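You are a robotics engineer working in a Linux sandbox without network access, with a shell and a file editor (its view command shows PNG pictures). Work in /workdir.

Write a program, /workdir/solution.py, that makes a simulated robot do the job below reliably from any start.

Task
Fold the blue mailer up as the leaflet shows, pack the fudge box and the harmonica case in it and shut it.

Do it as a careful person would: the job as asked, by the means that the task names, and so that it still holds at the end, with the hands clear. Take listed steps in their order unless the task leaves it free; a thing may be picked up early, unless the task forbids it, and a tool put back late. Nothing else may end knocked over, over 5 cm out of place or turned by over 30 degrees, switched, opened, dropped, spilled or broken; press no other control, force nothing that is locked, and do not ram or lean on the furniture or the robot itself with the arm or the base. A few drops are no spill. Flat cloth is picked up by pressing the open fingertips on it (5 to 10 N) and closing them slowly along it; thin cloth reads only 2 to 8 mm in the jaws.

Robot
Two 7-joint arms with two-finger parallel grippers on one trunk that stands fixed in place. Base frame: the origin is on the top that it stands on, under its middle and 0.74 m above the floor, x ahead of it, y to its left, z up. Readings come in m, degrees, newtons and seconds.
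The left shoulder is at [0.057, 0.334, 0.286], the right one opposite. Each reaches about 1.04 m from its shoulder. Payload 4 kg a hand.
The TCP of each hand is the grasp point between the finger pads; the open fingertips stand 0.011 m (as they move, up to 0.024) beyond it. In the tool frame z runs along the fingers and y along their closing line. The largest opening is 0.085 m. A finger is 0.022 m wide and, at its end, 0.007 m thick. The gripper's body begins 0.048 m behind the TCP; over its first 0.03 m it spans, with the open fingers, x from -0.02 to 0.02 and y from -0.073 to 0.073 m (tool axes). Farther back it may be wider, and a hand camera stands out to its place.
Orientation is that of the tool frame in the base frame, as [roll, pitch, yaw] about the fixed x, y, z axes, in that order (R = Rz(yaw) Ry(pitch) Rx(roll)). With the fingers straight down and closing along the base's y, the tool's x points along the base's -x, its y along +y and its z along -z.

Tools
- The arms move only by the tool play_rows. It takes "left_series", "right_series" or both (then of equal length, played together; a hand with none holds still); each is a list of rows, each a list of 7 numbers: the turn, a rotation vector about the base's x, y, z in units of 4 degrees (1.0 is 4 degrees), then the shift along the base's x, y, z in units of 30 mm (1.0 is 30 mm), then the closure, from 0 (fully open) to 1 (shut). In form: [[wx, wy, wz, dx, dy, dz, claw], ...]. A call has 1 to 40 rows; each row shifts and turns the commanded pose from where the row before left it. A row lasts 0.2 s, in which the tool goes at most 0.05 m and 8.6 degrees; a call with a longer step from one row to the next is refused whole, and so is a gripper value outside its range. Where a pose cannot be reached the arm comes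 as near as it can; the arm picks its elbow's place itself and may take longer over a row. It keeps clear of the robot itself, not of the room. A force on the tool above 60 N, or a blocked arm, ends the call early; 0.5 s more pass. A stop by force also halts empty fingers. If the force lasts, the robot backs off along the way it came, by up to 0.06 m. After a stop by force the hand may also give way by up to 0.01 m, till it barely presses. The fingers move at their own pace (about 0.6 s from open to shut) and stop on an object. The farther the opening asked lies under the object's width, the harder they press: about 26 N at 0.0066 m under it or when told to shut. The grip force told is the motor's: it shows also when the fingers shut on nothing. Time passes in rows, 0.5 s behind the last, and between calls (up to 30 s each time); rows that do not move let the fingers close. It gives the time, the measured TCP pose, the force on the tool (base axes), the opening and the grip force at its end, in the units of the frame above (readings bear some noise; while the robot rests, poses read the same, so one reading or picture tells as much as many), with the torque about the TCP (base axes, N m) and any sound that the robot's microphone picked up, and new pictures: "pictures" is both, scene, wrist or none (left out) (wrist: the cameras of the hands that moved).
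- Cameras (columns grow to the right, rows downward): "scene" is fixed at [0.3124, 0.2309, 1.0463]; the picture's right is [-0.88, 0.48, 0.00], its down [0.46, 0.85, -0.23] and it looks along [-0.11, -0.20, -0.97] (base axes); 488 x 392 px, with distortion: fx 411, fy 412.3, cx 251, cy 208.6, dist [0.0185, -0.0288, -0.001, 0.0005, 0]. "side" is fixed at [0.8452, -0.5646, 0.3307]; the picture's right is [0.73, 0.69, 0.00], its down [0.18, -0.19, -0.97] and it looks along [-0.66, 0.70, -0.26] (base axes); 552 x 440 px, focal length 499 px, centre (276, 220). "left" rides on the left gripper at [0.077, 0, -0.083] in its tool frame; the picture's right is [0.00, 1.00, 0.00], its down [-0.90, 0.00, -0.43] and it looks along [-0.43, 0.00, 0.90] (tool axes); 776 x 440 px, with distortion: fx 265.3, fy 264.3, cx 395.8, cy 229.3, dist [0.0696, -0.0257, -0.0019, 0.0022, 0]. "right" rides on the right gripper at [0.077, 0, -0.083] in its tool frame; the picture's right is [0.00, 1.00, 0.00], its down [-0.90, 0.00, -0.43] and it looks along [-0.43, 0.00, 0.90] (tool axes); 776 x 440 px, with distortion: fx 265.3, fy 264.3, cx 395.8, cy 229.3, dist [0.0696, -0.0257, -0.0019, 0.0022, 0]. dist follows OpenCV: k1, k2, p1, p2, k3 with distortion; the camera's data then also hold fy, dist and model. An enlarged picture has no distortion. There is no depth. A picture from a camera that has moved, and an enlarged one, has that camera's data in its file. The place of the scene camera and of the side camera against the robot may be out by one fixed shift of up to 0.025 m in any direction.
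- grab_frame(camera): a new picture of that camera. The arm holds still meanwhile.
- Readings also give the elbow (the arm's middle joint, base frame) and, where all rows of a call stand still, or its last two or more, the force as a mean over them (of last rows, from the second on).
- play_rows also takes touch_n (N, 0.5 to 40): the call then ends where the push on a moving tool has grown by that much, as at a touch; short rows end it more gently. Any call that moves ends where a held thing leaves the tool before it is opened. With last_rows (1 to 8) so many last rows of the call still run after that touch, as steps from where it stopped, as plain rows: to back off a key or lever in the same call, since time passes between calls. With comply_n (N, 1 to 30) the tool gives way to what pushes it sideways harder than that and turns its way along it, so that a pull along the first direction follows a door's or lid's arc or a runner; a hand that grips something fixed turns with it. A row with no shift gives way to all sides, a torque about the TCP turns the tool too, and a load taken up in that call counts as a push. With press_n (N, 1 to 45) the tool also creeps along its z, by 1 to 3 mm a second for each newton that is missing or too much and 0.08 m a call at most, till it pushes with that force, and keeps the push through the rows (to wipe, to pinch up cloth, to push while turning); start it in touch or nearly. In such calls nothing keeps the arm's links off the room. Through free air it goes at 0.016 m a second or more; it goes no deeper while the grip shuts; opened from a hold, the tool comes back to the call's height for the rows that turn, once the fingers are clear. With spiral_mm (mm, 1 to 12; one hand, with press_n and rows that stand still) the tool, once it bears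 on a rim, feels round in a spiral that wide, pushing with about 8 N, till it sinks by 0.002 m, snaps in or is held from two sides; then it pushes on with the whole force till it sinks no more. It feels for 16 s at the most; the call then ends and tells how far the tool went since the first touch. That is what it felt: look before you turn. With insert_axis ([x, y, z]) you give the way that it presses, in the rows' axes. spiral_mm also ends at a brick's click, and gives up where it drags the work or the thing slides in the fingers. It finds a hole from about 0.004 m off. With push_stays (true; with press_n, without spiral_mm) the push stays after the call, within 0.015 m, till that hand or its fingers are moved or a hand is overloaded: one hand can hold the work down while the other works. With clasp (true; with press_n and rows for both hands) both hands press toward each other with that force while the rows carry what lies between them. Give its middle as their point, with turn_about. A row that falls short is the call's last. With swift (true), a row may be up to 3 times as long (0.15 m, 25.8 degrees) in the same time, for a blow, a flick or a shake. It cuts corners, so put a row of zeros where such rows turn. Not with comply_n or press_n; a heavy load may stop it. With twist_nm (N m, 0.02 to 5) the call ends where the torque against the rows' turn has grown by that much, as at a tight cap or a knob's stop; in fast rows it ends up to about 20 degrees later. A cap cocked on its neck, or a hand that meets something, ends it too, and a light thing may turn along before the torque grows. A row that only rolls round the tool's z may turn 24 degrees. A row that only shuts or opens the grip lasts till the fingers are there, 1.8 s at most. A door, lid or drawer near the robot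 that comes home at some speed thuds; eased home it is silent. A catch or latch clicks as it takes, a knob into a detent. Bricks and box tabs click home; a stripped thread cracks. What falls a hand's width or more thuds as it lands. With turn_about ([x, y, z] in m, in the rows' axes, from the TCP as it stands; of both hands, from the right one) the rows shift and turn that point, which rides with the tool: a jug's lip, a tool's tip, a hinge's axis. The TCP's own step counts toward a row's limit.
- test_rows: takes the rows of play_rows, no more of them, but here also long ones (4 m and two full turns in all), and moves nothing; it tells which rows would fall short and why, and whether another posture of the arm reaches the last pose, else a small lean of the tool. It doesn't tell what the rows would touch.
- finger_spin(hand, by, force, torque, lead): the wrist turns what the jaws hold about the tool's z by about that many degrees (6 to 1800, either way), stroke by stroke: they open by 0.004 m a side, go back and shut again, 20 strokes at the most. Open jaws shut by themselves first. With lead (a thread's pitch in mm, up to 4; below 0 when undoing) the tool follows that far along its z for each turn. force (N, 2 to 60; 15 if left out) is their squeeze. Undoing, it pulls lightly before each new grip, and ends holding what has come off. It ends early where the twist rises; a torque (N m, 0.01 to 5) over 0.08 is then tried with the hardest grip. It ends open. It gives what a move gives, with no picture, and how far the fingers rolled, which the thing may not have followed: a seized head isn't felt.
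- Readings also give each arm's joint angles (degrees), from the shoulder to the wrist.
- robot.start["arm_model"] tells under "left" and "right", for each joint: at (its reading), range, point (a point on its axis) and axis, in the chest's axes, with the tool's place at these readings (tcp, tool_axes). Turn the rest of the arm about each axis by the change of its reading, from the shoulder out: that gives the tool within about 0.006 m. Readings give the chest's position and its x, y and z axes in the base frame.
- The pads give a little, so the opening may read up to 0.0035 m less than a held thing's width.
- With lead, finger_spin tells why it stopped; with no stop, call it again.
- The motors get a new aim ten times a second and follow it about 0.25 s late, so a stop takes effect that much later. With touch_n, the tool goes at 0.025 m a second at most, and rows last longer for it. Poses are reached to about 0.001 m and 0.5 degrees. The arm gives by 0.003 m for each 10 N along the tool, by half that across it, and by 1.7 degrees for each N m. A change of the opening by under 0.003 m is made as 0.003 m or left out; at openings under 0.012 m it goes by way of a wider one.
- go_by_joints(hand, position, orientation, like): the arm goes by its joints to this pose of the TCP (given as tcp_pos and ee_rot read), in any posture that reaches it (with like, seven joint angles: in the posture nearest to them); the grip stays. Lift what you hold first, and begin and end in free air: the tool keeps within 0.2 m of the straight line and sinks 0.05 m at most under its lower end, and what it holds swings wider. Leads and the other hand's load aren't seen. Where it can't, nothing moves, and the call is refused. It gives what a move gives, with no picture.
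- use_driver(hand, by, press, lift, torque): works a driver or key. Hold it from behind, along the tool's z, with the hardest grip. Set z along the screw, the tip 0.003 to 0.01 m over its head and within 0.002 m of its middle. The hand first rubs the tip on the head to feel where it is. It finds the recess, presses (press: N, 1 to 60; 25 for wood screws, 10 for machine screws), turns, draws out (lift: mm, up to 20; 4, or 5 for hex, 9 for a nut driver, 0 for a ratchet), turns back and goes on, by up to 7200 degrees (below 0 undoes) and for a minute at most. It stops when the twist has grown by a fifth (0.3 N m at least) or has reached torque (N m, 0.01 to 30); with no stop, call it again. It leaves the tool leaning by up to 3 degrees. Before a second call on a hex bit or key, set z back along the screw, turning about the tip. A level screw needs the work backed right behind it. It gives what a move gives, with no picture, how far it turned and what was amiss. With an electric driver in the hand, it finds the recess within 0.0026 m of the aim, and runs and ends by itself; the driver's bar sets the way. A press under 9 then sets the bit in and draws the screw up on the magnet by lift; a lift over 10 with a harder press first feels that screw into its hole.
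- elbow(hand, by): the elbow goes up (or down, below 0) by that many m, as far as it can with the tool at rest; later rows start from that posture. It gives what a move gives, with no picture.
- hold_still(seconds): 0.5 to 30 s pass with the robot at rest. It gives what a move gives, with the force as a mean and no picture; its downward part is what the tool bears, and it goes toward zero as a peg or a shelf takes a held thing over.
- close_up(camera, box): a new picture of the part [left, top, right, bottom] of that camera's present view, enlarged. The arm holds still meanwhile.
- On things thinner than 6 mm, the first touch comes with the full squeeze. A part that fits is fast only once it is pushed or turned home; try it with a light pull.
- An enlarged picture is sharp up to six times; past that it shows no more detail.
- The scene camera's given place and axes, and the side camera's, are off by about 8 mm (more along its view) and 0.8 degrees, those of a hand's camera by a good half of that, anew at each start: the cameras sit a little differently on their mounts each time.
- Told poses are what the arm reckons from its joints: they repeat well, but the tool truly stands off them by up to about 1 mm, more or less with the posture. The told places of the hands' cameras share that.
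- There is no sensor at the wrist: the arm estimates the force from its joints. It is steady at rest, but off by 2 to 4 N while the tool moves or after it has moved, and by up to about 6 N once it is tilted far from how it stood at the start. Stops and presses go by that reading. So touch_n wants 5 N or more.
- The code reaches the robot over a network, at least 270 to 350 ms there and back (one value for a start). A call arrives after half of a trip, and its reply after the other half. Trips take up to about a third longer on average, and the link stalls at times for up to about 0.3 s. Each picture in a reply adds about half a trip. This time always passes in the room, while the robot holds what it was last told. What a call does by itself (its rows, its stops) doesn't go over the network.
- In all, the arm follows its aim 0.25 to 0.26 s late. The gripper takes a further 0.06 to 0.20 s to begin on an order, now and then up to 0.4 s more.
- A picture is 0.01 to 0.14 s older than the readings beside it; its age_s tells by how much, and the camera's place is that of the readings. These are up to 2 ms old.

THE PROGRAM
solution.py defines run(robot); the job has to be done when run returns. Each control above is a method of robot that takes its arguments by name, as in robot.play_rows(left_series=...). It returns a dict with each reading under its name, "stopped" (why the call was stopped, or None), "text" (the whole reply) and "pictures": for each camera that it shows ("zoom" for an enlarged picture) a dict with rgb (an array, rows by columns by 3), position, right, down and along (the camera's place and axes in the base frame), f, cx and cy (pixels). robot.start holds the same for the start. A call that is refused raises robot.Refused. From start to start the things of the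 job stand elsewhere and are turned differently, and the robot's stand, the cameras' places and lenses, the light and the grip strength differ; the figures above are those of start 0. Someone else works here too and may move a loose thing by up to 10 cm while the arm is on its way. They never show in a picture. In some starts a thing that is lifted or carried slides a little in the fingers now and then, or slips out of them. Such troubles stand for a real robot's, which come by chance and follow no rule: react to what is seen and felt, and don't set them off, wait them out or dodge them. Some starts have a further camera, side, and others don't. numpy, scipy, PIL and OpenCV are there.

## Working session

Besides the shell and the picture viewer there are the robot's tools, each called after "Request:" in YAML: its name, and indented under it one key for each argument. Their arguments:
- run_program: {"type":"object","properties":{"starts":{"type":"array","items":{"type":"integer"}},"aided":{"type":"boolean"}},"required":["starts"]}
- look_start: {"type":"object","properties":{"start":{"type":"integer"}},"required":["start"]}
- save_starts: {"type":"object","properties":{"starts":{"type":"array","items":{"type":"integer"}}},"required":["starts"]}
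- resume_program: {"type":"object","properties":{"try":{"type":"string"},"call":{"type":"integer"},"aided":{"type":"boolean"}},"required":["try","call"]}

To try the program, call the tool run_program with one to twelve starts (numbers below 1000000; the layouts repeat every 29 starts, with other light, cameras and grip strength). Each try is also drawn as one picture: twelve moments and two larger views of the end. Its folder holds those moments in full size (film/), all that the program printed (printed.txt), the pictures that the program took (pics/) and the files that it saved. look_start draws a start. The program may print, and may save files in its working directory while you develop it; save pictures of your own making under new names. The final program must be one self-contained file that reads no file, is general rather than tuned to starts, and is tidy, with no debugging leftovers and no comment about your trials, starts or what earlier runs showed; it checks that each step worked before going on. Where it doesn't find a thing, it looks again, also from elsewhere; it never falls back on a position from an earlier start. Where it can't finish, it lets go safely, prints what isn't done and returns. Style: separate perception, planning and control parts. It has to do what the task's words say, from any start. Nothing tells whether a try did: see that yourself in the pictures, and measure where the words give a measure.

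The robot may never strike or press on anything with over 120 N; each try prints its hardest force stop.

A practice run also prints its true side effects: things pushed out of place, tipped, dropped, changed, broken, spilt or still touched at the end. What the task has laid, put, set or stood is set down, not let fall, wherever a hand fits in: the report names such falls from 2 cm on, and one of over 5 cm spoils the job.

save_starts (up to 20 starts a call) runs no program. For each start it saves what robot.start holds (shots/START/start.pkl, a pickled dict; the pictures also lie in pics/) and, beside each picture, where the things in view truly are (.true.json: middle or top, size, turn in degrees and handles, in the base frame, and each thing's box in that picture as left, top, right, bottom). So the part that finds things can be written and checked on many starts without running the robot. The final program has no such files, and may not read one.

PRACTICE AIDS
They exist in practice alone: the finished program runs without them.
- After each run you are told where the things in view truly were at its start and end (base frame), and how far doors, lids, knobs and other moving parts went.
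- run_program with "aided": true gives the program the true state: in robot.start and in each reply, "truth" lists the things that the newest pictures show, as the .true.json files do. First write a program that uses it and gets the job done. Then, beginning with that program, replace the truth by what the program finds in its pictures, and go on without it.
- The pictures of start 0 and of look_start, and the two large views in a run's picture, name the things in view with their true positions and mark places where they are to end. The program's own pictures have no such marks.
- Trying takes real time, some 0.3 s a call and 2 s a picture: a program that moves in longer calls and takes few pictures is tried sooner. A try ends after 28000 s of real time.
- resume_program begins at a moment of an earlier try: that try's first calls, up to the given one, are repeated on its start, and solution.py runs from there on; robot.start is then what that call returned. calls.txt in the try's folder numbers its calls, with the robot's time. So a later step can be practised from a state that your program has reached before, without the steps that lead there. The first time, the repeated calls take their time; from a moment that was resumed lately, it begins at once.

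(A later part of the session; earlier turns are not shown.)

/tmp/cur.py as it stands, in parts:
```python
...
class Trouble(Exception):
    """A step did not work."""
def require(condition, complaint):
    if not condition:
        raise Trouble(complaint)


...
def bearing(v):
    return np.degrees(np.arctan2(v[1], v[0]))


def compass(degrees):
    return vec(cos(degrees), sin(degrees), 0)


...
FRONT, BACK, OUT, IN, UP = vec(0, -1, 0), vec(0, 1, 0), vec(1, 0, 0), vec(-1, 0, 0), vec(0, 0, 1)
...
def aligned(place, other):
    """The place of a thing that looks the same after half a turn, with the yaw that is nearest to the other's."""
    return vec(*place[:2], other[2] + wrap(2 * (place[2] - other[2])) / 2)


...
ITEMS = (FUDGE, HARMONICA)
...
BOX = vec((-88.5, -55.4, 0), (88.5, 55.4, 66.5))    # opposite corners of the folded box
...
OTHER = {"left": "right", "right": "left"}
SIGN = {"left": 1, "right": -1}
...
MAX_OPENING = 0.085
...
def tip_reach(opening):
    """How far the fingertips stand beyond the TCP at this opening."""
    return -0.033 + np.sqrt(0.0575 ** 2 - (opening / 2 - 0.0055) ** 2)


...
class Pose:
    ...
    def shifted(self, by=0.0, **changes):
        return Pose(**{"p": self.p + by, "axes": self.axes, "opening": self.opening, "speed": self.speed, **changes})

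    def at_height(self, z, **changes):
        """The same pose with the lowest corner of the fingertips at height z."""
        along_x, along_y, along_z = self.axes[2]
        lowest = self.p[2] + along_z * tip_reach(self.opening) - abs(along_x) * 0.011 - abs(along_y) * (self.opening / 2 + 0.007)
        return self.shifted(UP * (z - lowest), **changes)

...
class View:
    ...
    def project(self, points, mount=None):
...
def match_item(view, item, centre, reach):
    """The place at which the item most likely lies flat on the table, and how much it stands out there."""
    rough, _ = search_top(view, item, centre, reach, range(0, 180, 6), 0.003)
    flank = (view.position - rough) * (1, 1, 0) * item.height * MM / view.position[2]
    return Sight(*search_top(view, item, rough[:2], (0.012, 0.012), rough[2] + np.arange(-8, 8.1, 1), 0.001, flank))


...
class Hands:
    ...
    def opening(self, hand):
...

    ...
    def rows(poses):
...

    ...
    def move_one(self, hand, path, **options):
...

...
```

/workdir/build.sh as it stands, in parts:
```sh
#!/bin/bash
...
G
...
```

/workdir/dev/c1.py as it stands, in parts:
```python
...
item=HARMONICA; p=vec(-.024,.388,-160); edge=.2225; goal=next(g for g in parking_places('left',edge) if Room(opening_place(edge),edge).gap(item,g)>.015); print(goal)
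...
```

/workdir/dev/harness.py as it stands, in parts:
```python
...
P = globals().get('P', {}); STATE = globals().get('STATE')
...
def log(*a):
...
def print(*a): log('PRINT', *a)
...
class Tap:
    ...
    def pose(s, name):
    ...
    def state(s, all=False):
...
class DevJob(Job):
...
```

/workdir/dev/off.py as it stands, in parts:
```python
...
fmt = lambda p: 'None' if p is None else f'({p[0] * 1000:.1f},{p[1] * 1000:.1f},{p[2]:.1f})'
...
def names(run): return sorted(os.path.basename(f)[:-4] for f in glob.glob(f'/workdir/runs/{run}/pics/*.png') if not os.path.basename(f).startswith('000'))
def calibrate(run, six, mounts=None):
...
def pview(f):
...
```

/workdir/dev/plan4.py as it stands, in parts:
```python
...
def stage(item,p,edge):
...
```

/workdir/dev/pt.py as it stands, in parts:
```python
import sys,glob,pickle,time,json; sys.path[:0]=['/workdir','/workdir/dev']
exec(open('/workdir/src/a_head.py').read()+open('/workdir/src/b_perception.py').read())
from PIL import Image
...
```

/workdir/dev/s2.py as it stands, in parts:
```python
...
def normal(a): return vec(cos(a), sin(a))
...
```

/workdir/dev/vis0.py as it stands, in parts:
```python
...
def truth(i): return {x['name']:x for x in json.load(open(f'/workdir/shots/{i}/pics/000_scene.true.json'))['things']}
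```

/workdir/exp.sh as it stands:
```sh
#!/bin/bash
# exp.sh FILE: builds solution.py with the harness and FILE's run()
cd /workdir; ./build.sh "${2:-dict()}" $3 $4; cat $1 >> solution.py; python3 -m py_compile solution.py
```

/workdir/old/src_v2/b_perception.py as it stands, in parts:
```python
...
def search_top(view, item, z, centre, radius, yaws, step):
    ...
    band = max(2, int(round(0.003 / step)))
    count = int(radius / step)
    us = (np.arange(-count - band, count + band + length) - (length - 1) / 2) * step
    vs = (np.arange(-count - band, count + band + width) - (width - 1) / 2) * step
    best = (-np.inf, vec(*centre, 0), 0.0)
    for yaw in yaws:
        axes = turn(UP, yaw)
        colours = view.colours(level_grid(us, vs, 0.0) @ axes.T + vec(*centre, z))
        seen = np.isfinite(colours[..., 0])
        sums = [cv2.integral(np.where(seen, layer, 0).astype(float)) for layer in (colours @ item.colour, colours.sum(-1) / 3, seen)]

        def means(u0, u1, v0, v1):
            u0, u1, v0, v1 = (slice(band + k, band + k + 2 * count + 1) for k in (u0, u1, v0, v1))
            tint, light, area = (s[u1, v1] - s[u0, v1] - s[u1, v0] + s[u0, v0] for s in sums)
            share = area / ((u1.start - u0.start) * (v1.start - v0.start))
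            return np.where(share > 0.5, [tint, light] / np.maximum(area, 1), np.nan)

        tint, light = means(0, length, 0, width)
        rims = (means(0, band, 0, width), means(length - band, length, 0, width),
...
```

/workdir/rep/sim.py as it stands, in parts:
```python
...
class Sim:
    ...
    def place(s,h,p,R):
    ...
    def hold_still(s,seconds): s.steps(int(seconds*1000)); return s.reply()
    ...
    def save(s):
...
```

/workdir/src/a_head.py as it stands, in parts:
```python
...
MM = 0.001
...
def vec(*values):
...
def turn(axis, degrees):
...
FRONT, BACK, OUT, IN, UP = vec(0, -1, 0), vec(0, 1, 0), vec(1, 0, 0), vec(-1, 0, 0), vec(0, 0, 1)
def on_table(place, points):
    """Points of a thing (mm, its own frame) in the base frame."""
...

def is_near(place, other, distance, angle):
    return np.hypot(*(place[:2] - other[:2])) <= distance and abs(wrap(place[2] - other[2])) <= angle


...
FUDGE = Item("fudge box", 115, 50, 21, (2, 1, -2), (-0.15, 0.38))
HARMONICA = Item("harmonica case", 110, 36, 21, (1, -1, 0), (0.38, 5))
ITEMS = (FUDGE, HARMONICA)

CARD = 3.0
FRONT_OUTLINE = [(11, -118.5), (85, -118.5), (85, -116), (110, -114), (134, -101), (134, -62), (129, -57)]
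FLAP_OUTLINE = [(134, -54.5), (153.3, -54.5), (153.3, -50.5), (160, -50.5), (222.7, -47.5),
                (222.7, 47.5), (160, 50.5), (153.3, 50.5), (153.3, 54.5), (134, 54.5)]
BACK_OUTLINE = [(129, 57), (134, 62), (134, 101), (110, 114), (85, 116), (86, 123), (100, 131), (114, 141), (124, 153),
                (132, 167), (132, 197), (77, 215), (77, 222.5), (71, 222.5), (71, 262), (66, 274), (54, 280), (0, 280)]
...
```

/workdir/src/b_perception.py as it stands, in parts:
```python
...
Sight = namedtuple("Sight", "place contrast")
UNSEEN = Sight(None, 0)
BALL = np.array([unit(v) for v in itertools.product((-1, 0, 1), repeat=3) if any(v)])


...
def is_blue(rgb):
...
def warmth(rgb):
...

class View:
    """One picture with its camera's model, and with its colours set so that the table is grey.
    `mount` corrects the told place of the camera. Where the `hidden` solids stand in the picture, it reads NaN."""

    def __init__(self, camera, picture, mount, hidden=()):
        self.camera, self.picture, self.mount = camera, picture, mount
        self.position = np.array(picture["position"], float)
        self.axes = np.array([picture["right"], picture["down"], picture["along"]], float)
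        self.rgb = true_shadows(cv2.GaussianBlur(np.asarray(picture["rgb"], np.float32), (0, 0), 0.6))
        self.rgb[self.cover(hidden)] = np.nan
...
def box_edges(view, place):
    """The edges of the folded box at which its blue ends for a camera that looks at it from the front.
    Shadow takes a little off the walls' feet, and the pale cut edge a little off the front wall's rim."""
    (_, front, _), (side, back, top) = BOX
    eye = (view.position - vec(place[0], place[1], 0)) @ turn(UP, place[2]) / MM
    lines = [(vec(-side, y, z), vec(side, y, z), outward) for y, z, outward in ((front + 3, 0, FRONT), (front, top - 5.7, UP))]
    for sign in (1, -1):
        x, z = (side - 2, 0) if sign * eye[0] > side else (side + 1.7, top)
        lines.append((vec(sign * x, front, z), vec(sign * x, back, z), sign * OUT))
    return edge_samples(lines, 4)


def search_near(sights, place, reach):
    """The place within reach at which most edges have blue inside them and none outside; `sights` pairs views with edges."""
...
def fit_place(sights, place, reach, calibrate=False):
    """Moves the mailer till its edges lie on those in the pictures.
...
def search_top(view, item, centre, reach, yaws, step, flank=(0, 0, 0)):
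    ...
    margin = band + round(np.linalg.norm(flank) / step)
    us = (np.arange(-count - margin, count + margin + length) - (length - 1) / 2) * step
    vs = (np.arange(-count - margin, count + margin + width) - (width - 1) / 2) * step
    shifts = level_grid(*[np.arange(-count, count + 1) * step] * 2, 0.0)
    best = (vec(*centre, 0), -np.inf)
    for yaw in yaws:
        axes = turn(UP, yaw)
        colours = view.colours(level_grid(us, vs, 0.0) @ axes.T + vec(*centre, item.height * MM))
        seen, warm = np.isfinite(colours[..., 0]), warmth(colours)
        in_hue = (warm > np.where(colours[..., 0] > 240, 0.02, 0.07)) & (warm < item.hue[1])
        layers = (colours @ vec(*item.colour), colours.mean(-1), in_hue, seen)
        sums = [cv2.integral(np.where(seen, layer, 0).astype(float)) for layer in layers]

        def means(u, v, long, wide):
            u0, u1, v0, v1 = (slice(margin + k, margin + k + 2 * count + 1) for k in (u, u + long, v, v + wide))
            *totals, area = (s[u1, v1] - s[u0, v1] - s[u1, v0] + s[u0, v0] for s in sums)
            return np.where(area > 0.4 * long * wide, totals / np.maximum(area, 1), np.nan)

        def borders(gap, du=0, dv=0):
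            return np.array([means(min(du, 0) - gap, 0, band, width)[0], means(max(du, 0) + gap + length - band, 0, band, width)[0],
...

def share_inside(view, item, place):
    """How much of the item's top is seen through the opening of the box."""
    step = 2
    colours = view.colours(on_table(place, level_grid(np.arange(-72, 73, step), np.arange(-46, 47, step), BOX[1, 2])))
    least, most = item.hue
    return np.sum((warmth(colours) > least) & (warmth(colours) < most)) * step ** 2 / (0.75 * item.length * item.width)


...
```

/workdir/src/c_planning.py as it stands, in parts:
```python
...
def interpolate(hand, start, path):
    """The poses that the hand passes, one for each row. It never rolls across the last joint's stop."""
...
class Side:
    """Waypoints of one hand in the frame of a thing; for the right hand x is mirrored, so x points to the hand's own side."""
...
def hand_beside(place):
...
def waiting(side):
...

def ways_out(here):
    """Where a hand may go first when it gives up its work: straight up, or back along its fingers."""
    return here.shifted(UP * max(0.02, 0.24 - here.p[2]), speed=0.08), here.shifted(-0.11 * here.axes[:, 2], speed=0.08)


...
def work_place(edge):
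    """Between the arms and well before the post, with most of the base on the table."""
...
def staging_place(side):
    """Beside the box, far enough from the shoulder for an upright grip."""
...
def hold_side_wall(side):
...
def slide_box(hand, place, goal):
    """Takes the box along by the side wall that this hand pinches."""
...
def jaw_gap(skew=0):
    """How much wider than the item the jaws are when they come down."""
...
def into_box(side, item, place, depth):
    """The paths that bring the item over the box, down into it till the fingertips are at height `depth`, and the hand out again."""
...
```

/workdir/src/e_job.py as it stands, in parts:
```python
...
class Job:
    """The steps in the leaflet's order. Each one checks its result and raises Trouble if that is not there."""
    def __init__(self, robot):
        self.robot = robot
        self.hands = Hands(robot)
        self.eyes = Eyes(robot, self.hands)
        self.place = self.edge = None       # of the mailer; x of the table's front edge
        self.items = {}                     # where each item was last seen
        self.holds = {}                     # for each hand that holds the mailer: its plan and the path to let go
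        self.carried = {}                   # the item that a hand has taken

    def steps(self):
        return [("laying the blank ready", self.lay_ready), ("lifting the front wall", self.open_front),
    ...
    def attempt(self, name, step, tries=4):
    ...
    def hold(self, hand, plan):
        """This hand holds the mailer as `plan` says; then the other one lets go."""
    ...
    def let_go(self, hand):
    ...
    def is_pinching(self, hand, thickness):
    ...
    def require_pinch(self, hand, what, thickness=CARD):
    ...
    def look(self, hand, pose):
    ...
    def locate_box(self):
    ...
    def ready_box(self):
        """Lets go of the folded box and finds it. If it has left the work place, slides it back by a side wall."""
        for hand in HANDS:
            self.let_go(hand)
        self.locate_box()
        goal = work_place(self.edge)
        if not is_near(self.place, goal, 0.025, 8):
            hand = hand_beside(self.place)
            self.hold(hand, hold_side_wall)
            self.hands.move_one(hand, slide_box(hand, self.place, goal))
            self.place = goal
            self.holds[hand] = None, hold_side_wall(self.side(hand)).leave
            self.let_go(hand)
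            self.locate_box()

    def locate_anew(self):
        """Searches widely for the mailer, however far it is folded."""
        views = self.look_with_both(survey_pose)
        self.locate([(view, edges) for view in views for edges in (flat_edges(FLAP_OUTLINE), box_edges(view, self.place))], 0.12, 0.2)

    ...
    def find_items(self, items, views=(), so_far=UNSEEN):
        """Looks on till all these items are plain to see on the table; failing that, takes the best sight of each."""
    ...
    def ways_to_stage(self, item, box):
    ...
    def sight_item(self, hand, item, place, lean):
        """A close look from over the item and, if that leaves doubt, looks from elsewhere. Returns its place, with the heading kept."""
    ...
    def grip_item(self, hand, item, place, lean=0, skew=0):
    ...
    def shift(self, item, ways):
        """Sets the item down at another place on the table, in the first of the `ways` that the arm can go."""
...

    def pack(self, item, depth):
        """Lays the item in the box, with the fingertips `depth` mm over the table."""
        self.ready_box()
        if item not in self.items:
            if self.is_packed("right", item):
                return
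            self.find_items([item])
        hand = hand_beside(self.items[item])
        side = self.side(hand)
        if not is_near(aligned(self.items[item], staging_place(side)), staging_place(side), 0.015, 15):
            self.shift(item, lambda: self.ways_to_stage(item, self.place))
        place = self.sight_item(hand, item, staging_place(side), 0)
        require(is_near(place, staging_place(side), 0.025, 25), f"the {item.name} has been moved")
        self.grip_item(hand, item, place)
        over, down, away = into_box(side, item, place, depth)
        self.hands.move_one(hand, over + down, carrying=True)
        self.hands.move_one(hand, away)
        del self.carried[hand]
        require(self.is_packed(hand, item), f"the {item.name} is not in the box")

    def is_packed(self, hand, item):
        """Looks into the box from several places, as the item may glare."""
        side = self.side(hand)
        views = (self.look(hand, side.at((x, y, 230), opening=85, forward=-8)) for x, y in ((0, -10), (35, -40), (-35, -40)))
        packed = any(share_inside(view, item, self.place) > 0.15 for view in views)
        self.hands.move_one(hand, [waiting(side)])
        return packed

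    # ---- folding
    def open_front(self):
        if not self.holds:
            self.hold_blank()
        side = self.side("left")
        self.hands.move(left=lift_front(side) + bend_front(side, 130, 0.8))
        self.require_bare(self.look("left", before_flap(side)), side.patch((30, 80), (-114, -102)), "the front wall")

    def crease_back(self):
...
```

```bash
cd /workdir; python3 - <<'E'
p='src/a_head.py'; s=open(p).read()
s=s.replace('''def is_near(place, other''','''def seen_from(place, points):
    """Points of the base frame in a thing's own frame (mm)."""
    return (points - vec(place[0], place[1], 0)) @ turn(UP, place[2]) / MM


def is_near(place, other''')
s=s.replace('''ITEMS = (FUDGE, HARMONICA)
''','''ITEMS = (FUDGE, HARMONICA)


def half_sizes(item):
    return vec(item.length, item.width, item.height) * MM / 2

''')
open(p,'w').write(s)

p='src/b_perception.py'; s=open(p).read()
s=s.replace("    eye = (view.position - vec(place[0], place[1], 0)) @ turn(UP, place[2]) / MM\n","    eye = seen_from(place, view.position)\n")
s=s.replace('''UNSEEN = Sight(None, 0)
''','''UNSEEN = Sight(None, 0)
Lie = namedtuple("Lie", "middle axes share")    # of an item that need not be level; the columns of `axes` run along its edges
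''')
s=s.replace('''class View:
    """One picture''','''def looks_like(item, rgb):
    warm = warmth(rgb)
    return (warm > np.where(rgb[..., 0] > 240, 0.02, 0.07)) & (warm < item.hue[1])


class View:
    """One picture''')
s=s.replace('''        seen, warm = np.isfinite(colours[..., 0]), warmth(colours)
        in_hue = (warm > np.where(colours[..., 0] > 240, 0.02, 0.07)) & (warm < item.hue[1])
        layers = (colours @ vec(*item.colour), colours.mean(-1), in_hue, seen)
''','''        seen = np.isfinite(colours[..., 0])
        layers = (colours @ vec(*item.colour), colours.mean(-1), looks_like(item, colours), seen)
''')
s=s.replace('''def share_inside(view''','''def find_lie(views, item, place):
    """How the item lies in, on or near the box. Breeds guesses till its outline covers most of its colour and little else.
    Blue counts little against a guess, as the box may hide a part of the item."""
    rng, half = np.random.default_rng(0), half_sizes(item)
    normals = np.eye(3)[rng.choice(3, 300, p=1 / half / np.sum(1 / half))] * rng.choice((-1, 1), (300, 1))
    skin = np.where(normals, normals, rng.uniform(-1, 1, normals.shape)) * half

    def covered(middles, turns):
        """For each guess: how much it covers of the item's colour, of blue, and in all."""
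        back = turns.inv().as_matrix()
        points, facing, sums = middles[:, None] + skin @ back, normals @ back, 0
        for view in views:
            sight, colours = view.position - points, view.colours(points)
            area = np.maximum(np.sum(facing * sight, -1), 0) / np.sum(sight * sight, -1) ** 1.5
            own = looks_like(item, colours) & (warmth(colours) > item.hue[0])
            sums = sums + np.sum(area * np.array([own, is_blue(colours), np.isfinite(colours[..., 0])]), -1)
        return sums

    middles = on_table(place, rng.uniform((-230, -120, 10), (230, 100, 90), (1500, 3)))
    turns = Rotation.from_quat(rng.normal(size=(1500, 4)))
    for spread in np.geomspace(1, 0.03, 16):
        own, blue, total = covered(middles, turns)
        best = np.argsort(total - 2 * own - 0.7 * blue)[:40]
        lie = Lie(middles[best[0]], turns[best[0]].as_matrix(), own[best[0]] / total[best[0]])
        middles = middles[best.repeat(20)] + rng.normal(0, 0.015 * spread, (800, 3))
        turns = Rotation.from_rotvec(rng.normal(0, 0.45 * spread, (800, 3))) * turns[best.repeat(20)]
    return lie


def share_inside(view''')
open(p,'w').write(s)
E
cat > dev/b1.py <<'E'
import sys,time; sys.path.insert(0,'/workdir/dev')
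from off import *
run='081_start420'; N=names(run); mounts,p,share=calibrate(run,N[:6]); print(share)
vs=[view(run,'199_left',mounts,'200_right'),view(run,'200_right',mounts,'199_left')]
sights=[(v,box_edges(v,vec(.27,.01,90))) for v in vs]; box,sh=fit_place(sights,search_near(sights,vec(.27,.01,90),.04),.006); print(fmt(box),sh)
vs+=[view(run,'202_right',mounts)]
t=time.time(); lie=find_lie(vs,FUDGE,box); print(time.time()-t, seen_from(box,lie.middle), lie.share); print(turn(UP,-box[2])@lie.axes)
E
python3 dev/b1.py
```

```text
0.9671361502347418
(273.9,6.4,89.5) 0.7214285714285714
1.4590635299682617 [  15.3   -151.458   79.996] 1.0
[[-1.     0.017  0.011]
 [-0.012 -0.952  0.307]
 [ 0.016  0.307  0.952]]
```

```bash
cd /workdir; python3 - <<'E'
p='src/b_perception.py'; s=open(p).read()
s=s.replace("def find_lie(views, item, place):","def find_lie(views, item, place, edge):")
s=s.replace('''    Blue counts little against a guess, as the box may hide a part of the item."""''','''    Blue counts little against a guess, as the box may hide a part of the item; the floor is too like the item to count."""''')
s=s.replace('''            area = np.maximum(np.sum(facing * sight, -1), 0) / np.sum(sight * sight, -1) ** 1.5
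''','''            before_table = (points - sight * points[..., 2:] / sight[..., 2:])[..., 0] < edge - 0.005
            area = before_table * np.maximum(np.sum(facing * sight, -1), 0) / np.sum(sight * sight, -1) ** 1.5
''')
open(p,'w').write(s)
E
sed -i 's/find_lie(vs,FUDGE,box)/find_lie(vs,FUDGE,box,.37)/' dev/b1.py; python3 dev/b1.py
```

```text
0.9671361502347418
(273.9,6.4,89.5) 0.7214285714285714
1.6388766765594482 [-66.731 -22.018  77.366] 0.9864664304302779
[[-0.793  0.609 -0.012]
 [ 0.607  0.791  0.068]
 [ 0.051  0.046 -0.998]]
```

```bash
cd /workdir; python3 - <<'E'
p='src/c_planning.py'; s=open(p).read()
s=s.replace('''def ways_out(here):''','''def over_box(side):
    return [side.at((x, y, 230), opening=85, forward=-8) for x, y in ((0, -10), (35, -40), (-35, -40), (130, -40))]


def ways_out(here):''')
s+='''

# ---- an item that has slipped out on its way into the box
def half_height(item, lie):
    return np.abs(lie.axes[2]) @ half_sizes(item)


def is_flat_on_table(item, lie):
    return lie.middle[2] + half_height(item, lie) < (item.height + 10) * MM


def is_down_in_box(item, lie, place):
    return np.all(np.abs(seen_from(place, lie.middle + UP * half_height(item, lie))) < BOX[1] - 3)


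def meets_wall(pose, place):
    """Whether the fingers, which widen from their pads up, would stand in a wall of the box."""
    outline = [(x, sign * (pose.opening / 2 + out), tip_reach(pose.opening) - up)
               for x in (-0.011, 0, 0.011) for sign in (1, -1) for up, most in ((0, 0.009), (0.035, 0.03)) for out in np.arange(0, most, 0.004)]
    points = np.abs(seen_from(place, pose.p + np.array(outline) @ pose.axes.T))
    return np.any(np.all(points < BOX[1] + 2, 1) & np.any(points > BOX[1] - (11, 5, -2), 1))


def grips_on_lie(item, lie, place):
    """Grips from straight above where the item is narrowest, with the camera away from the lid; those near its middle first."""
    def span(heading):
        return 2 * np.abs(compass(heading + 90) @ lie.axes) @ half_sizes(item) / MM

    heading = min(place[2] - np.arange(0, 181, 2), key=span)
    for along, rise, gap in itertools.product((0, 15, -15, 30, -30, 42, -42), (-5, 3), (20, 10)):
        x, y, z = lie.middle + lie.axes[:, 0] * along * MM
        grip = Side(vec(x, y, heading)).at((0, 0, max(z / MM + rise, 6)), OUT, opening=min(span(heading) + gap, 85), speed=25)
        if not meets_wall(grip, place):
            yield grip


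def take_back(side, item, lie, grip):
    """The path that lifts the gripped item over the walls and brings it beside the box, and the pose that sets it down."""
    high = grip.shifted(UP * max(0.085 - lie.middle[2] + half_height(item, lie), 0.01), speed=0.06)
    ahead = (grip.p - lie.middle) @ grip.axes[:, 0] / MM

    def at(x, y, z, speed):
        return side.at((x, y - ahead, 0), opening=grip.opening / MM).at_height(z, speed=speed)

    tips = high.p[2] - tip_reach(grip.opening)
    return [high, at(125, -35, tips, 0.08), at(170, 2, tips, 0.08)], at(170, 2, 0.006, 0.025)


def topple(side, item, here):
    """The inner finger pushes the top of an item that stands on its long edge over."""
    level = here.shifted(opening=MAX_OPENING).at_height((item.width - 9) * MM, speed=0.08)
    return [level, level.shifted(side.axes[:, 0] * 0.06, speed=0.03, pause=0.4)]
'''
open(p,'w').write(s)

p='src/e_job.py'; s=open(p).read()
s=s.replace('''        self.carried = {}                   # the item that a hand has taken
''','''        self.carried = {}                   # the item that a hand has taken
        self.astray = {}                    # for an item last seen on its way into the box: the hand that took it
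''')
old=s[s.index("        goal = work_place(self.edge)\n        if not is_near(self.place, goal, 0.025, 8):"):s.index("    def locate_anew")]
s=s.replace(old,'''        if not is_near(self.place, work_place(self.edge), 0.025, 8):
            self.slide(hand_beside(self.place), work_place(self.edge))

    def slide(self, hand, goal):
        self.hold(hand, hold_side_wall)
        self.hands.move_one(hand, slide_box(hand, self.place, goal))
        self.place = goal
        self.holds[hand] = None, hold_side_wall(self.side(hand)).leave
        self.let_go(hand)
        self.locate_box()

    def make_room(self, hand):
        """Slides the box away from what lies too close to it on this hand's side."""
        self.slide(OTHER[hand], work_place(self.edge) - vec(0, SIGN[hand] * 0.06, 0))

''')
old=s[s.index("    def pack(self, item, depth):"):s.index("    # ---- folding")]
s=s.replace(old,'''    def stage(self, item):
        """Brings the item beside the box. Returns the hand on that side."""
        if item not in self.items:
            self.find_items([item])
        hand = hand_beside(self.items[item])
        goal = staging_place(self.side(hand))
        if not is_near(aligned(self.items[item], goal), goal, 0.015, 15):
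            if next(self.ways_to_stage(item, self.place), None) is None:
                self.make_room(hand)
            self.shift(item, lambda: self.ways_to_stage(item, self.place))
        return hand

    def pack(self, item, depth):
        """Lays the item in the box, with the fingertips `depth` mm over the table."""
        if item in self.astray and self.track_down(self.astray[item], item):
            return
        self.astray.pop(item, None)
        self.ready_box()
        hand = self.stage(item)
        side = self.side(hand)
        place = self.sight_item(hand, item, staging_place(side), 0)
        require(is_near(place, staging_place(side), 0.025, 25), f"the {item.name} has been moved")
        self.grip_item(hand, item, place)
        self.astray[item] = hand
        over, down, away = into_box(side, item, place, depth)
        self.hands.move_one(hand, over + down, carrying=True)
        self.hands.move_one(hand, away)
        del self.carried[hand]
        packed = any(share_inside(self.look(hand, pose), item, self.place) > 0.15 for pose in over_box(side))
        require(packed, f"the {item.name} is not in the box")
        self.hands.move_one(hand, [waiting(side)])

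    def track_down(self, hand, item):
        """Finds an item that got away and sees to it that it lies flat on the table again.
        Returns True instead if it lies down in the box, where the fingers do not fit beside it."""
        views = self.locate_box()
        side = self.side(hand)
        views += [self.look(hand, pose) for pose in over_box(side)]
        self.hands.move_one(hand, [waiting(side)])
        lie = find_lie(views, item, self.place, self.edge)
        if lie.share < 0.4 or is_flat_on_table(item, lie):
            return False
        grip = next(grips_on_lie(item, lie, self.place), None)
        if grip is None and is_down_in_box(item, lie, self.place):
            return True
        if grip is None:
            self.make_room(hand)
            raise Trouble(f"the {item.name} lies too close to the box")
        self.retrieve(side, item, lie, grip)
        return False

    def retrieve(self, side, item, lie, grip):
        hand = side.hand
        self.hands.move_one(hand, [grip.at_height(0.2, speed=0.2), grip.at_height(lie.middle[2] + half_height(item, lie) + 0.015, speed=0.1)])
        require(not self.hands.move_one(hand, [grip], touch_n=12), f"the fingers met the {item.name}")
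        self.hands.move_one(hand, [grip.shifted(opening=(item.height - 6) * MM, speed=0.06, pause=0.8)])
        on_edge = self.is_pinching(hand, item.height)
        self.require_pinch(hand, f"the {item.name}", item.height if on_edge else item.width)
        self.carried[hand] = item
        over, down = take_back(side, item, lie, self.hands.aim[hand])
        self.hands.move_one(hand, over, carrying=True)
        self.hands.move_one(hand, [down], carrying=True, touch_n=15)
        del self.carried[hand]
        free = self.hands.aim[hand].shifted(opening=(self.hands.opening(hand) + jaw_gap()) * MM, speed=0.06, pause=0.6)
        path = [free] + (topple(side, item, free) if on_edge else [])
        self.hands.move_one(hand, path + [path[-1].at_height(0.15, speed=0.1), waiting(side)])

''')
open(p,'w').write(s)
E
sed -n '/def ready_box/,/def locate_anew/p' src/e_job.py; grep -n "is_packed" -r src dev/harness.py
```

```text
    def ready_box(self):
        """Lets go of the folded box and finds it. If it has left the work place, slides it back by a side wall."""
        for hand in HANDS:
            self.let_go(hand)
        self.locate_box()
        if not is_near(self.place, work_place(self.edge), 0.025, 8):
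            self.slide(hand_beside(self.place), work_place(self.edge))

    def slide(self, hand, goal):
        self.hold(hand, hold_side_wall)
        self.hands.move_one(hand, slide_box(hand, self.place, goal))
        self.place = goal
        self.holds[hand] = None, hold_side_wall(self.side(hand)).leave
        self.let_go(hand)
        self.locate_box()

    def make_room(self, hand):
        """Slides the box away from what lies too close to it on this hand's side."""
        self.slide(OTHER[hand], work_place(self.edge) - vec(0, SIGN[hand] * 0.06, 0))

    def locate_anew(self):
```

```bash
cd /workdir; python3 - <<'E'
p='src/c_planning.py'; s=open(p).read()
s=s.replace("(0, 15, -15, 30, -30, 42, -42), (-5, 3), (20, 10))","(0, 15, -15, 30, -30, 42, -42), (0, 7), (20, 10))")
s=s.replace("max(z / MM + rise, 6))","max(z / MM + rise, 10))")
s=s.replace("        if not meets_wall(grip, place):","        if not meets_wall(grip, place) and not meets_wall(grip.shifted(opening=span(heading) * MM), place):")
s=s.replace("at(170, 2, 0.006, 0.025)","at(170, 2, 0.0, 0.025)")
open(p,'w').write(s)
E
cat > dev/x_slip.py <<'E'
def run(robot):
    job = DevJob(robot); H = job.hands; tap = job.tap; G = globals()
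    job.edge = P['edge']; job.place = vec(*P['box'])
    for c, m in P['mounts'].items(): job.eyes.mounts[c][:] = m
    job.items = {i: vec(*P['items'][i.name[0]]) for i in ITEMS if i.name[0] in P['items']}
    job.names = [n for n, _ in Job.steps(job)]
    todo = {k: list(v) for k, v in P['rows'].items()}; move_one, _into, _lie = H.move_one, into_box, find_lie; armed = []
    def into(side, item, *a):
        if todo.get(item.name[0]): armed.append(todo[item.name[0]].pop(0))
        return _into(side, item, *a)
    def mv(hand, path, **kw):
        if armed and kw.get('carrying'):
            k = armed.pop(); rows = interpolate(hand, H.aim[hand], path)
            log('   RELEASE at row', k, seen_from(job.place, rows[k - 1].p).round(0))
            move_one(hand, rows[:k] + [p.shifted(opening=p.opening + 0.014) for p in rows[k:k + 2]])
            H.robot.hold_still(seconds=1.0)
            raise Trouble('let go for the test')
        return move_one(hand, path, **kw)
    def lie_(views, item, place, edge):
        lie = _lie(views, item, place, edge); t = tap.truth[item.name]
        log('   LIE', seen_from(place, lie.middle).round(0), 'share %.2f' % lie.share, 'z of axes', lie.axes[2].round(2), 'bearing %.0f' % (bearing(lie.axes[:, 0]) - place[2]), '| true', seen_from(place, vec(*t['centre'])).round(0), t['yaw'] - round(place[2]), t['tilt'], t['foot_top_z'])
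        return lie
    H.move_one = mv; G.update(into_box=into, find_lie=lie_)
    for name, step in Job.steps(job)[P['first']:P['last'] + 1]:
        if not job.attempt(name, step): break
    log('== end', job.tap.state(True), {i.name: (job.tap.truth.get(i.name) or {}).get('centre') for i in ITEMS})
E
cat >> dev/b1.py <<'E'
print({c:m.round(5).tolist() for c,m in mounts.items()})
v=view(run,'199_left',mounts,'200_right'); print(match_item(v,HARMONICA,(.19,.33),(.1,.1)))
E
python3 dev/b1.py; sed -n 128,152p runs/081_start420/calls.txt | tr '\n' ';'
```

```text
0.9671361502347418
(273.9,6.4,89.5) 0.7214285714285714
1.712151050567627 [-66.731 -22.018  77.366] 0.9864664304302779
[[-0.793  0.609 -0.012]
 [ 0.607  0.791  0.068]
 [ 0.051  0.046 -0.998]]
{'left': [-0.00267, 0.00039, 0.00488, 0.00265, 0.00301, -0.00438, 0.96993], 'right': [-0.00043, 0.00347, -0.00404, 0.00493, 0.00367, 8e-05, 0.76729]}
Sight(place=array([  0.227,   0.327, 114.   ]), contrast=np.float64(0.5102166466148327))
128 505.7 s play_rows;129 511.5 s play_rows;130 520.3 s play_rows;131 526.1 s play_rows;132 530.6 s play_rows;133 532.0 s play_rows;134 532.2 s grab_frame;135 532.7 s grab_frame;136 536.3 s play_rows;137 536.6 s test_rows;138 539.6 s play_rows;139 539.9 s grab_frame;140 542.1 s play_rows;141 544.9 s play_rows;142 546.9 s play_rows;143 551.1 s play_rows;144 552.5 s play_rows;145 555.9 s play_rows;146 557.5 s play_rows;147 558.9 s play_rows;148 559.2 s grab_frame;149 561.2 s play_rows;150 563.2 s play_rows;151 565.2 s play_rows;152 569.1 s play_rows;
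```

```bash
cd /workdir; cat > dev/slip.sh <<'E'
#!/bin/bash
# slip.sh "rows-dict" first last
cd /workdir; ./exp.sh dev/x_slip.py "dict(tries=${4:-6},live=1,moves=1,edge=0.37,box=(0.274,0.0064,89.5),items=dict(f=(0.273,-0.164,0),h=(0.227,0.327,114)),mounts={'left': [-0.00267, 0.00039, 0.00488, 0.00265, 0.00301, -0.00438, 0.96993], 'right': [-0.00043, 0.00347, -0.00404, 0.00493, 0.00367, 8e-05, 0.76729]},rows=$1,first=$2,last=$3)"
E
chmod +x dev/slip.sh; dev/slip.sh "dict(f=[13,15,11])" 12 12
```

```text
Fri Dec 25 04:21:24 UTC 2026
```

Request:
resume_program:
  try: "081_start420"
  call: 146
  aided: true

```text
start 420: the program ran to its end; ended at 1436 s after 379 calls; force stops 0; side effects: none; picture: runs/089_start420/film.png
truly, at the start (base frame, m): blue mailer middle [0.26, -0.041, 0.002], turned 75.0 degrees; fudge box middle [0.268, -0.342, 0.011], turned -63.0 degrees; blue mailer inside top [0.256, -0.04, 0.003], turned 75.0 degrees; harmonica case middle [0.229, 0.325, 0.011], turned 113.0 degrees; blue mailer right inner wall middle [0.31, 0.145, 0.002], turned to 0.0 degrees (shut 90.0, open 0.0); blue mailer left front ear middle [0.314, -0.168, 0.002], turned to -0.0 degrees (shut 90.0, open 0.0); blue mailer right front ear middle [0.371, 0.042, 0.002], turned to -0.0 degrees (shut 90.0, open 0.0); blue mailer right wall top middle [0.301, 0.111, 0.002], turned to 0.0 degrees (shut 90.0, open 0.0); blue mailer front wall middle [0.343, -0.063, 0.002], turned to 0.0 degrees (shut 90.0, open 0.0); blue mailer right outer wall middle [0.292, 0.076, 0.002], turned to -0.0 degrees (shut 90.0, open 0.0); blue mailer left outer wall middle [0.229, -0.158, 0.002], turned to -0.0 degrees (shut 90.0, open 0.0); blue mailer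 right back ear middle [0.206, 0.086, 0.002], turned to 0.0 degrees (shut 90.0, open 0.0); blue mailer left wall top middle [0.22, -0.192, 0.002], turned to 0.0 degrees (shut 90.0, open 0.0); blue mailer left inner wall middle [0.211, -0.226, 0.002], turned to 0.0 degrees (shut 90.0, open 0.0); blue mailer back wall middle [0.176, -0.018, 0.002], turned to -0.0 degrees (shut 90.0, open 0.0); blue mailer right lid wing middle [0.121, 0.101, 0.002], turned to 0.0 degrees (shut 90.0, open 0.0)
truly, at the end (base frame, m): blue mailer middle [0.271, 0.011, 0.002], turned 90.0 degrees; fudge box middle [0.267, -0.168, 0.025], turned -8.0 degrees; blue mailer inside top [0.267, 0.011, 0.003], turned 90.0 degrees; harmonica case middle [0.227, 0.325, 0.011], turned 112.0 degrees; blue mailer tuck flap middle [0.204, 0.011, 0.189], turned to 56.6 degrees (shut 90.0, open 0.0); blue mailer right lid wing middle [0.224, 0.084, 0.124], turned to 99.8 degrees (shut 90.0, open 0.0); blue mailer left lid wing middle [0.223, -0.069, 0.124], turned to 80.8 degrees (shut 90.0, open 0.0); blue mailer lid middle [0.201, 0.011, 0.117], turned to -16.4 degrees (shut 90.0, open 0.0); blue mailer right wall top middle [0.271, 0.097, 0.066], turned to 92.0 degrees (shut 90.0, open 0.0); blue mailer left wall top middle [0.271, -0.074, 0.067], turned to 88.2 degrees (shut 90.0, open 0.0); blue mailer right outer wall middle [0.271, 0.1, 0.034], turned to 89.6 degrees (shut 90.0, open 0.0); blue mailer right inner wall middle [0.271, 0.093, 0.034], turned to 87.4 degrees (shut 90.0, open 0.0); blue mailer right front ear middle [0.301, 0.096, 0.033], turned to 89.5 degrees (shut 90.0, open 0.0); blue mailer right back ear middle [0.241, 0.097, 0.033], turned to 89.5 degrees (shut 90.0, open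 0.0); blue mailer left outer wall middle [0.271, -0.077, 0.034], turned to 89.6 degrees (shut 90.0, open 0.0); blue mailer left inner wall middle [0.271, -0.07, 0.035], turned to 91.2 degrees (shut 90.0, open 0.0)
truly, parts that move: blue mailer right inner wall turns from 90 (shut) to 0 (open) degrees: 0 at the start, 0 to 139.4 on the way, 87.4 at the end; blue mailer left front ear turns from 90 (shut) to 0 (open) degrees: -0 at the start, -14.8 to 122.1 on the way, 89.5 at the end; blue mailer right front ear turns from 90 (shut) to 0 (open) degrees: -0 at the start, -14.8 to 119.2 on the way, 89.5 at the end; blue mailer right wall top turns from 90 (shut) to 0 (open) degrees: 0 at the start, 0 to 94.8 on the way, 92 at the end; blue mailer front wall turns from 90 (shut) to 0 (open) degrees: 0 at the start, -6.4 to 142.6 on the way, 89.7 at the end; blue mailer right outer wall turns from 90 (shut) to 0 (open) degrees: -0 at the start, -0.1 to 90.4 on the way, 89.6 at the end; blue mailer left outer wall turns from 90 (shut) to 0 (open) degrees: -0 at the start, -0 to 90.5 on the way, 89.6 at the end; blue mailer right back ear turns from 90 (shut) to 0 (open) degrees: 0 at the start, -15.6 to 130.3 on the way, 89.5 at the end
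```

```bash
cd /workdir; grep -v "view[0-9]\|  fit " runs/089_start420/log.txt | cut -c1-190 | head -120
```

```text
== 12 packing the fudge box #0 t=558
  #4 t=565 R l[-2,0,0]w85.1 r[0,0,0]w71.8 M=274,6,2/89/0 BW=89 lid=-17 TF=58
     fudge v3:0.42 (272.7,-162.3,0.0) err(-0.3,-0.3,0.0)
  #6 t=567 R l[-2,0,0]w85.1 r[0,0,1]w71.8 M=274,6,2/89/0 FW=90
  #7 t=569 R l[-2,0,0]w85.1 r[0,0,1]w71.8 M=274,6,2/89/0 
  #8 t=571 R l[-2,0,0]w85.1 r[1,0,-1]w50.2 M=274,6,2/89/0 
   RELEASE at row 13 [-69. -23. 137.]
  #9 t=575 R l[-2,0,0]w85.1 r[0,0,0]w58.5 M=274,6,2/89/0 
PRINT Trouble in packing the fudge box: let go for the test
  #11 t=579 R l[-2,0,0]w85.1 r[1,0,0]w58.5 M=274,6,2/89/0 
   #12 test_rows: every row is in reach
   #15 test_rows: every row is in reach
   LIE [-56. -23.  75.] share 0.99 z of axes [ 0.07 -0.06  1.  ] bearing -210 | true [-56. -23.  78.] -31.0 1 [0.066, 0.09]
  #32 t=613 R l[-3,1,0]w85.1 r[1,1,1]w70.7 M=274,6,2/89/0 
  #33 t=615 R l[-3,1,0]w85.1 r[0,1,0]w70.7 M=274,6,2/89/0 
  #34 t=618 R l[-3,1,0]w85.1 r[0,1,1]w50.5 M=275,6,2/89/0 
  #35 t=622 R l[-3,1,0]w85.1 r[0,1,-1]w50.5 M=275,6,2/89/0 
  #36 t=626 R l[-3,1,0]w85.1 r[1,0,1]w50.5 M=275,6,2/89/0 
  #37 t=632 R l[-3,1,0]w85.1 r[0,0,0]w84.7 M=275,6,2/89/0 
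     fudge v14:0.24 (271.0,-163.0,0.0) err(1.0,0.0,1.0)
     fudge v15:0.36 (269.0,-162.0,-1.0) err(-1.0,1.0,0.0)
  #45 t=644 R l[-3,0,-2]w85.1 r[0,1,0]w71.8 M=275,6,2/89/0 
     fudge v16:0.42 (270.6,-162.7,-1.0) err(0.6,0.3,0.0)
  #47 t=647 R l[-3,0,-2]w85.1 r[1,1,1]w71.8 M=275,6,2/89/0 
  #48 t=649 R l[-3,0,-2]w85.1 r[1,1,1]w71.8 M=275,6,2/89/0 
  #49 t=652 R l[-3,0,-2]w85.1 r[0,0,0]w50.2 M=275,6,2/89/0 
   RELEASE at row 15 [-41. -22. 137.]
  #50 t=656 R l[-3,0,-2]w85.1 r[0,-1,1]w58.5 M=274,7,2/89/0 
PRINT Trouble in packing the fudge box: let go for the test
  #52 t=660 R l[-3,0,-2]w85.1 r[0,0,1]w58.5 M=274,7,2/89/0 
   #53 test_rows: every row is in reach
   #56 test_rows: every row is in reach
   LIE [-17.  -6.  43.] share 0.73 z of axes [ 0.    0.89 -0.45] bearing -40 | true [-23.  -1.  28.] -32.0 90 [0.003, 0.053]
  #73 t=694 R l[-3,0,-1]w85.1 r[0,1,1]w62.3 M=274,7,2/89/0 
  #74 t=696 R l[-3,0,-1]w85.1 r[-1,0,1]w62.3 M=274,7,2/89/0 
  #75 t=700 R l[-3,0,-1]w85.1 r[-1,0,1]w21.3 M=275,7,2/89/0 
  #76 t=704 R l[-3,0,-1]w85.1 r[0,1,0]w21.3 M=260,-34,2/83/0 LLW=80
   #77 play_rows: stopped in row 17 (right hand): the force on the tool changed by as much as was asked; the commanded pose now lies on the row's line, as far along as the tool got
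  #77 t=708 R l[-3,0,-1]w85.1 r[0,1,2]w20.9 M=260,-34,2/83/0 
   #78 MOVED blue mailer [0.26, -0.034, 0.002]/83 -> [0.256, -0.013, 0.002]/87/0
   #78 MOVED fudge box [0.263, -0.162, 0.025]/0 -> [0.262, -0.199, 0.011]/0/0
  #78 t=715 R l[-3,0,-1]w85.1 r[2,1,0]w85.1 M=256,-13,2/87/0 
  #82 t=722 R l[-2,1,0]w85.1 r[-1,1,13]w9.5 M=256,-13,2/87/0 
   #83 MOVED blue mailer [0.256, -0.013, 0.002]/87 -> [0.271, 0.011, 0.002]/90/0
  #83 t=725 R l[-2,1,0]w85.1 r[0,2,1]w9.5 M=271,11,2/90/0 
  #84 t=729 R l[-2,1,0]w85.1 r[-1,1,-1]w85.1 M=271,11,2/90/0 
     fudge v29:0.25 (263.0,-199.0,0.0) err(1.0,0.0,0.0)
     fudge v30:0.35 (262.0,-198.0,0.0) err(0.0,1.0,0.0)
   #94 test_rows: every row is in reach
  #95 t=748 R l[-2,-1,-1]w85.1 r[1,1,0]w71.8 M=271,11,2/90/0 
     fudge v31:0.40 (262.0,-199.0,0.0) err(0.0,0.0,0.0)
  #97 t=750 R l[-2,-1,-1]w85.1 r[2,1,1]w71.8 M=271,11,2/90/0 
  #98 t=752 R l[-2,-1,-1]w85.1 r[0,0,1]w71.8 M=271,11,2/90/0 
  #99 t=754 R l[-2,-1,-1]w85.1 r[0,0,-1]w50.2 M=271,11,2/90/0 
  #100 t=757 R l[-1,-1,-1]w85.1 r[1,0,-1]w50.2 M=271,11,2/90/0 
  #101 t=758 R l[-2,-1,-1]w85.1 r[0,0,0]w50.2 M=271,11,2/90/0 
  #102 t=761 R l[-1,-1,-1]w85.1 r[1,0,0]w73.0 M=271,11,2/90/0 
  #104 t=764 R l[-2,-1,-1]w85.1 r[1,0,0]w71.8 M=271,11,2/90/0 
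     fudge v32:0.43 (269.2,-158.9,0.0) err(0.2,0.1,0.0)
  #106 t=766 R l[-2,-1,-1]w85.1 r[0,1,0]w71.8 M=271,11,2/90/0 
  #107 t=768 R l[-1,-1,-1]w85.1 r[1,0,1]w71.8 M=271,11,2/90/0 
  #108 t=770 R l[-1,-1,-1]w85.1 r[1,1,-1]w50.2 M=271,11,2/90/0 
   RELEASE at row 11 [-96. -24. 137.]
  #109 t=774 R l[-2,-1,-1]w85.1 r[1,0,0]w58.5 M=271,11,2/90/0 
PRINT Trouble in packing the fudge box: let go for the test
  #111 t=777 R l[-2,-1,-1]w85.1 r[1,0,1]w58.5 M=271,11,2/90/0 
   #112 test_rows: every row is in reach
   #115 test_rows: every row is in reach
   LIE [-126.  -58.   25.] share 0.96 z of axes [0.   1.   0.01] bearing -74 | true [-127.  -57.   25.] -74.0 90 [0.0, 0.05]
  #132 t=816 R l[-2,-1,0]w85.1 r[-1,0,1]w41.0 M=271,11,2/90/0 
  #133 t=819 R l[-2,-1,0]w85.1 r[1,1,1]w41.0 M=271,11,2/90/0 
  #134 t=822 R l[-2,-1,-1]w85.1 r[1,1,1]w21.3 M=271,11,2/90/0 
  #135 t=825 R l[-2,-1,0]w85.1 r[0,1,-1]w21.3 M=271,11,2/90/0 
   #136 play_rows: stopped in row 20 (right hand): the force on the tool changed by as much as was asked; the commanded pose now lies on the row's line, as far along as the tool got
  #136 t=830 R l[-2,-1,0]w85.1 r[1,0,0]w21.3 M=271,11,2/90/0 
  #137 t=837 R l[-2,-1,0]w85.1 r[0,0,0]w85.1 M=271,11,2/90/0 
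     fudge v43:0.14 (265.8,-180.1,172.0) err(-1.2,-12.1,0.0)
     fudge v45:0.22 (226.5,326.9,105.0) err(-40.5,494.9,-67.0)
     fudge v46:0.20 (269.0,-142.7,171.0) err(2.0,25.3,-1.0)
     fudge v48:0.10 (272.2,-177.9,153.0) err(5.2,-9.9,-19.0)
   #156 test_rows: every row is in reach
  #157 t=886 L l[-2,-1,-3]w73.3 r[1,0,1]w85.1 M=271,11,2/90/0 
     fudge v50:0.02 (272.5,432.0,7.0) err(5.5,600.0,15.0)
     fudge v51:0.01 (263.2,433.8,20.0) err(-3.8,601.8,28.0)
  #161 t=892 L l[-3,-1,-2]w85.1 r[1,0,1]w85.1 M=271,11,2/90/0 
     fudge v54:0.19 (226.4,326.6,105.0) err(-40.6,494.6,-67.0)
     fudge v55:0.20 (268.9,-142.7,170.0) err(1.9,25.3,-2.0)
     fudge v57:0.11 (272.0,-180.1,151.0) err(5.0,-12.1,-21.0)
   #179 test_rows: every row is in reach
  #180 t=946 R l[-2,0,0]w85.1 r[0,0,1]w71.8 M=271,11,2/90/0 
     fudge v59:0.09 (199.5,-167.9,14.0) err(-67.5,0.1,22.0)
     fudge v60:-1.00 (97.8,-309.3,-8.0) err(-169.2,-141.3,0.0)
  #184 t=951 R l[-2,0,0]w85.1 r[1,2,0]w85.1 M=271,11,2/90/0 
     fudge v61:0.14 (265.7,-180.1,172.0) err(-1.3,-12.1,0.0)
     fudge v63:0.22 (226.2,327.8,105.0) err(-40.8,495.8,-67.0)
     fudge v64:0.20 (269.1,-141.8,170.0) err(2.1,26.2,-2.0)
     fudge v66:0.10 (271.7,-178.8,152.0) err(4.7,-10.8,-20.0)
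   #202 test_rows: every row is in reach
  #203 t=1003 L l[-2,-1,-2]w73.3 r[0,1,1]w85.1 M=271,11,2/90/0 
     fudge v68:0.03 (321.9,427.3,77.0) err(54.9,595.3,85.0)
     fudge v69:0.01 (242.5,448.6,46.0) err(-24.5,616.6,54.0)
  #207 t=1010 L l[-2,0,-2]w85.1 r[0,1,1]w85.1 M=271,11,2/90/0 
     fudge v70:0.13 (265.8,-180.0,172.0) err(-1.2,-12.0,0.0)
     fudge v72:0.21 (227.3,327.1,105.0) err(-39.7,495.1,-67.0)
     fudge v73:0.21 (269.0,-142.7,171.0) err(2.0,25.3,-1.0)
     fudge v75:0.10 (272.2,-177.9,153.0) err(5.2,-9.9,-19.0)
  #223 t=1057 L l[-1,-1,-2]w73.3 r[2,0,0]w85.1 M=271,11,2/90/0 
  #224 t=1059 L l[-2,-1,-3]w73.3 r[2,0,0]w85.1 M=271,11,2/90/0 
  #225 t=1061 L l[-2,0,-2]w44.5 r[2,0,0]w85.1 M=271,11,2/90/0 
PRINT Trouble in packing the fudge box: the fudge box is not between the fingers
  #226 t=1062 L l[-2,0,-3]w69.2 r[2,0,0]w85.1 M=271,11,2/90/0 
   #227 test_rows: every row is in reach
   #230 test_rows: every row is in reach
     fudge v81:0.14 (264.8,-179.9,172.0) err(-2.2,-11.9,0.0)
     fudge v83:0.21 (226.6,321.9,104.0) err(-40.4,489.9,-68.0)
     fudge v84:0.20 (269.0,-142.7,171.0) err(2.0,25.3,-1.0)
     fudge v86:0.11 (271.7,-178.8,153.0) err(4.7,-10.8,-19.0)
   #253 test_rows: every row is in reach
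  #254 t=1129 L l[-2,0,-2]w73.3 r[0,1,0]w85.1 M=271,11,2/90/0 
     fudge v88:0.01 (252.6,439.9,136.0) err(-14.4,607.9,-36.0)
```

```bash
cd /workdir; sed -n '/RELEASE at row 15/,/LIE/p' runs/089_start420/log.txt | grep view | tr '\n' ';' | cut -c1-400; cat > dev/b2.py <<'E'
import sys,time; sys.path.insert(0,'/workdir/dev')
from off import *
run=sys.argv[1]; ks=[int(k) for k in sys.argv[2].split(',')]; item=FUDGE if sys.argv[3]=='f' else HARMONICA
V=[pview(f'/workdir/runs/{run}/view{k:03d}.pkl') for k in ks]; box=V[-1][1]['place']; vs=[v for v,_ in V]
lie=find_lie(vs,item,box,.37); print(seen_from(box,lie.middle),lie.axes[2],lie.share, seen_from(box,vec(*V[-1][1]['truth'][item.name]['centre'])))
ims=[]
for v in vs:
    rgb=np.asarray(v.picture['rgb']).copy(); own=looks_like(item,v.rgb)&(warmth(v.rgb)>item.hue[0]); m=rgb.copy(); m[own]=(0,200,0)
    C=np.array(list(itertools.product((-1,1),repeat=3))); uv=v.project(lie.middle+(C*half_sizes(item))@lie.axes.T)
    for a,b in itertools.combinations(range(8),2):
        if np.sum(C[a]!=C[b])==1: cv2.line(m,tuple(uv[a].round().astype(int).tolist()),tuple(uv[b].round().astype(int).tolist()),(255,0,255),1)
    c=uv.mean(0).astype(int); x0,y0=np.clip(c[0]-100,0,576),np.clip(c[1]-80,0,280)
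    ims.append(np.vstack([rgb[y0:y0+160,x0:x0+200],m[y0:y0+160,x0:x0+200]]))
Image.fromarray(cv2.resize(np.hstack(ims),None,fx=1.3,fy=1.3)).save('/workdir/v/a.png')
E
python3 dev/b2.py 089_start420 19,20,21,22,23,24 f
```

```text
  #59 view17 left M=274,7,2/89/0 ;  #60 view18 right M=274,7,2/89/0 ;  #62 view19 left M=274,7,2/89/0 ;  #63 view20 right M=274,7,2/89/0 ;  #65 view21 right M=274,7,2/89/0 ;  #67 view22 right M=274,7,2/89/0 ;  #69 view23 right M=274,7,2/89/0 ;  #71 view24 right M=274,7,2/89/0 ;
[-17.588  -4.697  40.006] [-0.071  0.896 -0.438] 0.7237185130243264 [-22.947  -0.916  28.   ]
```

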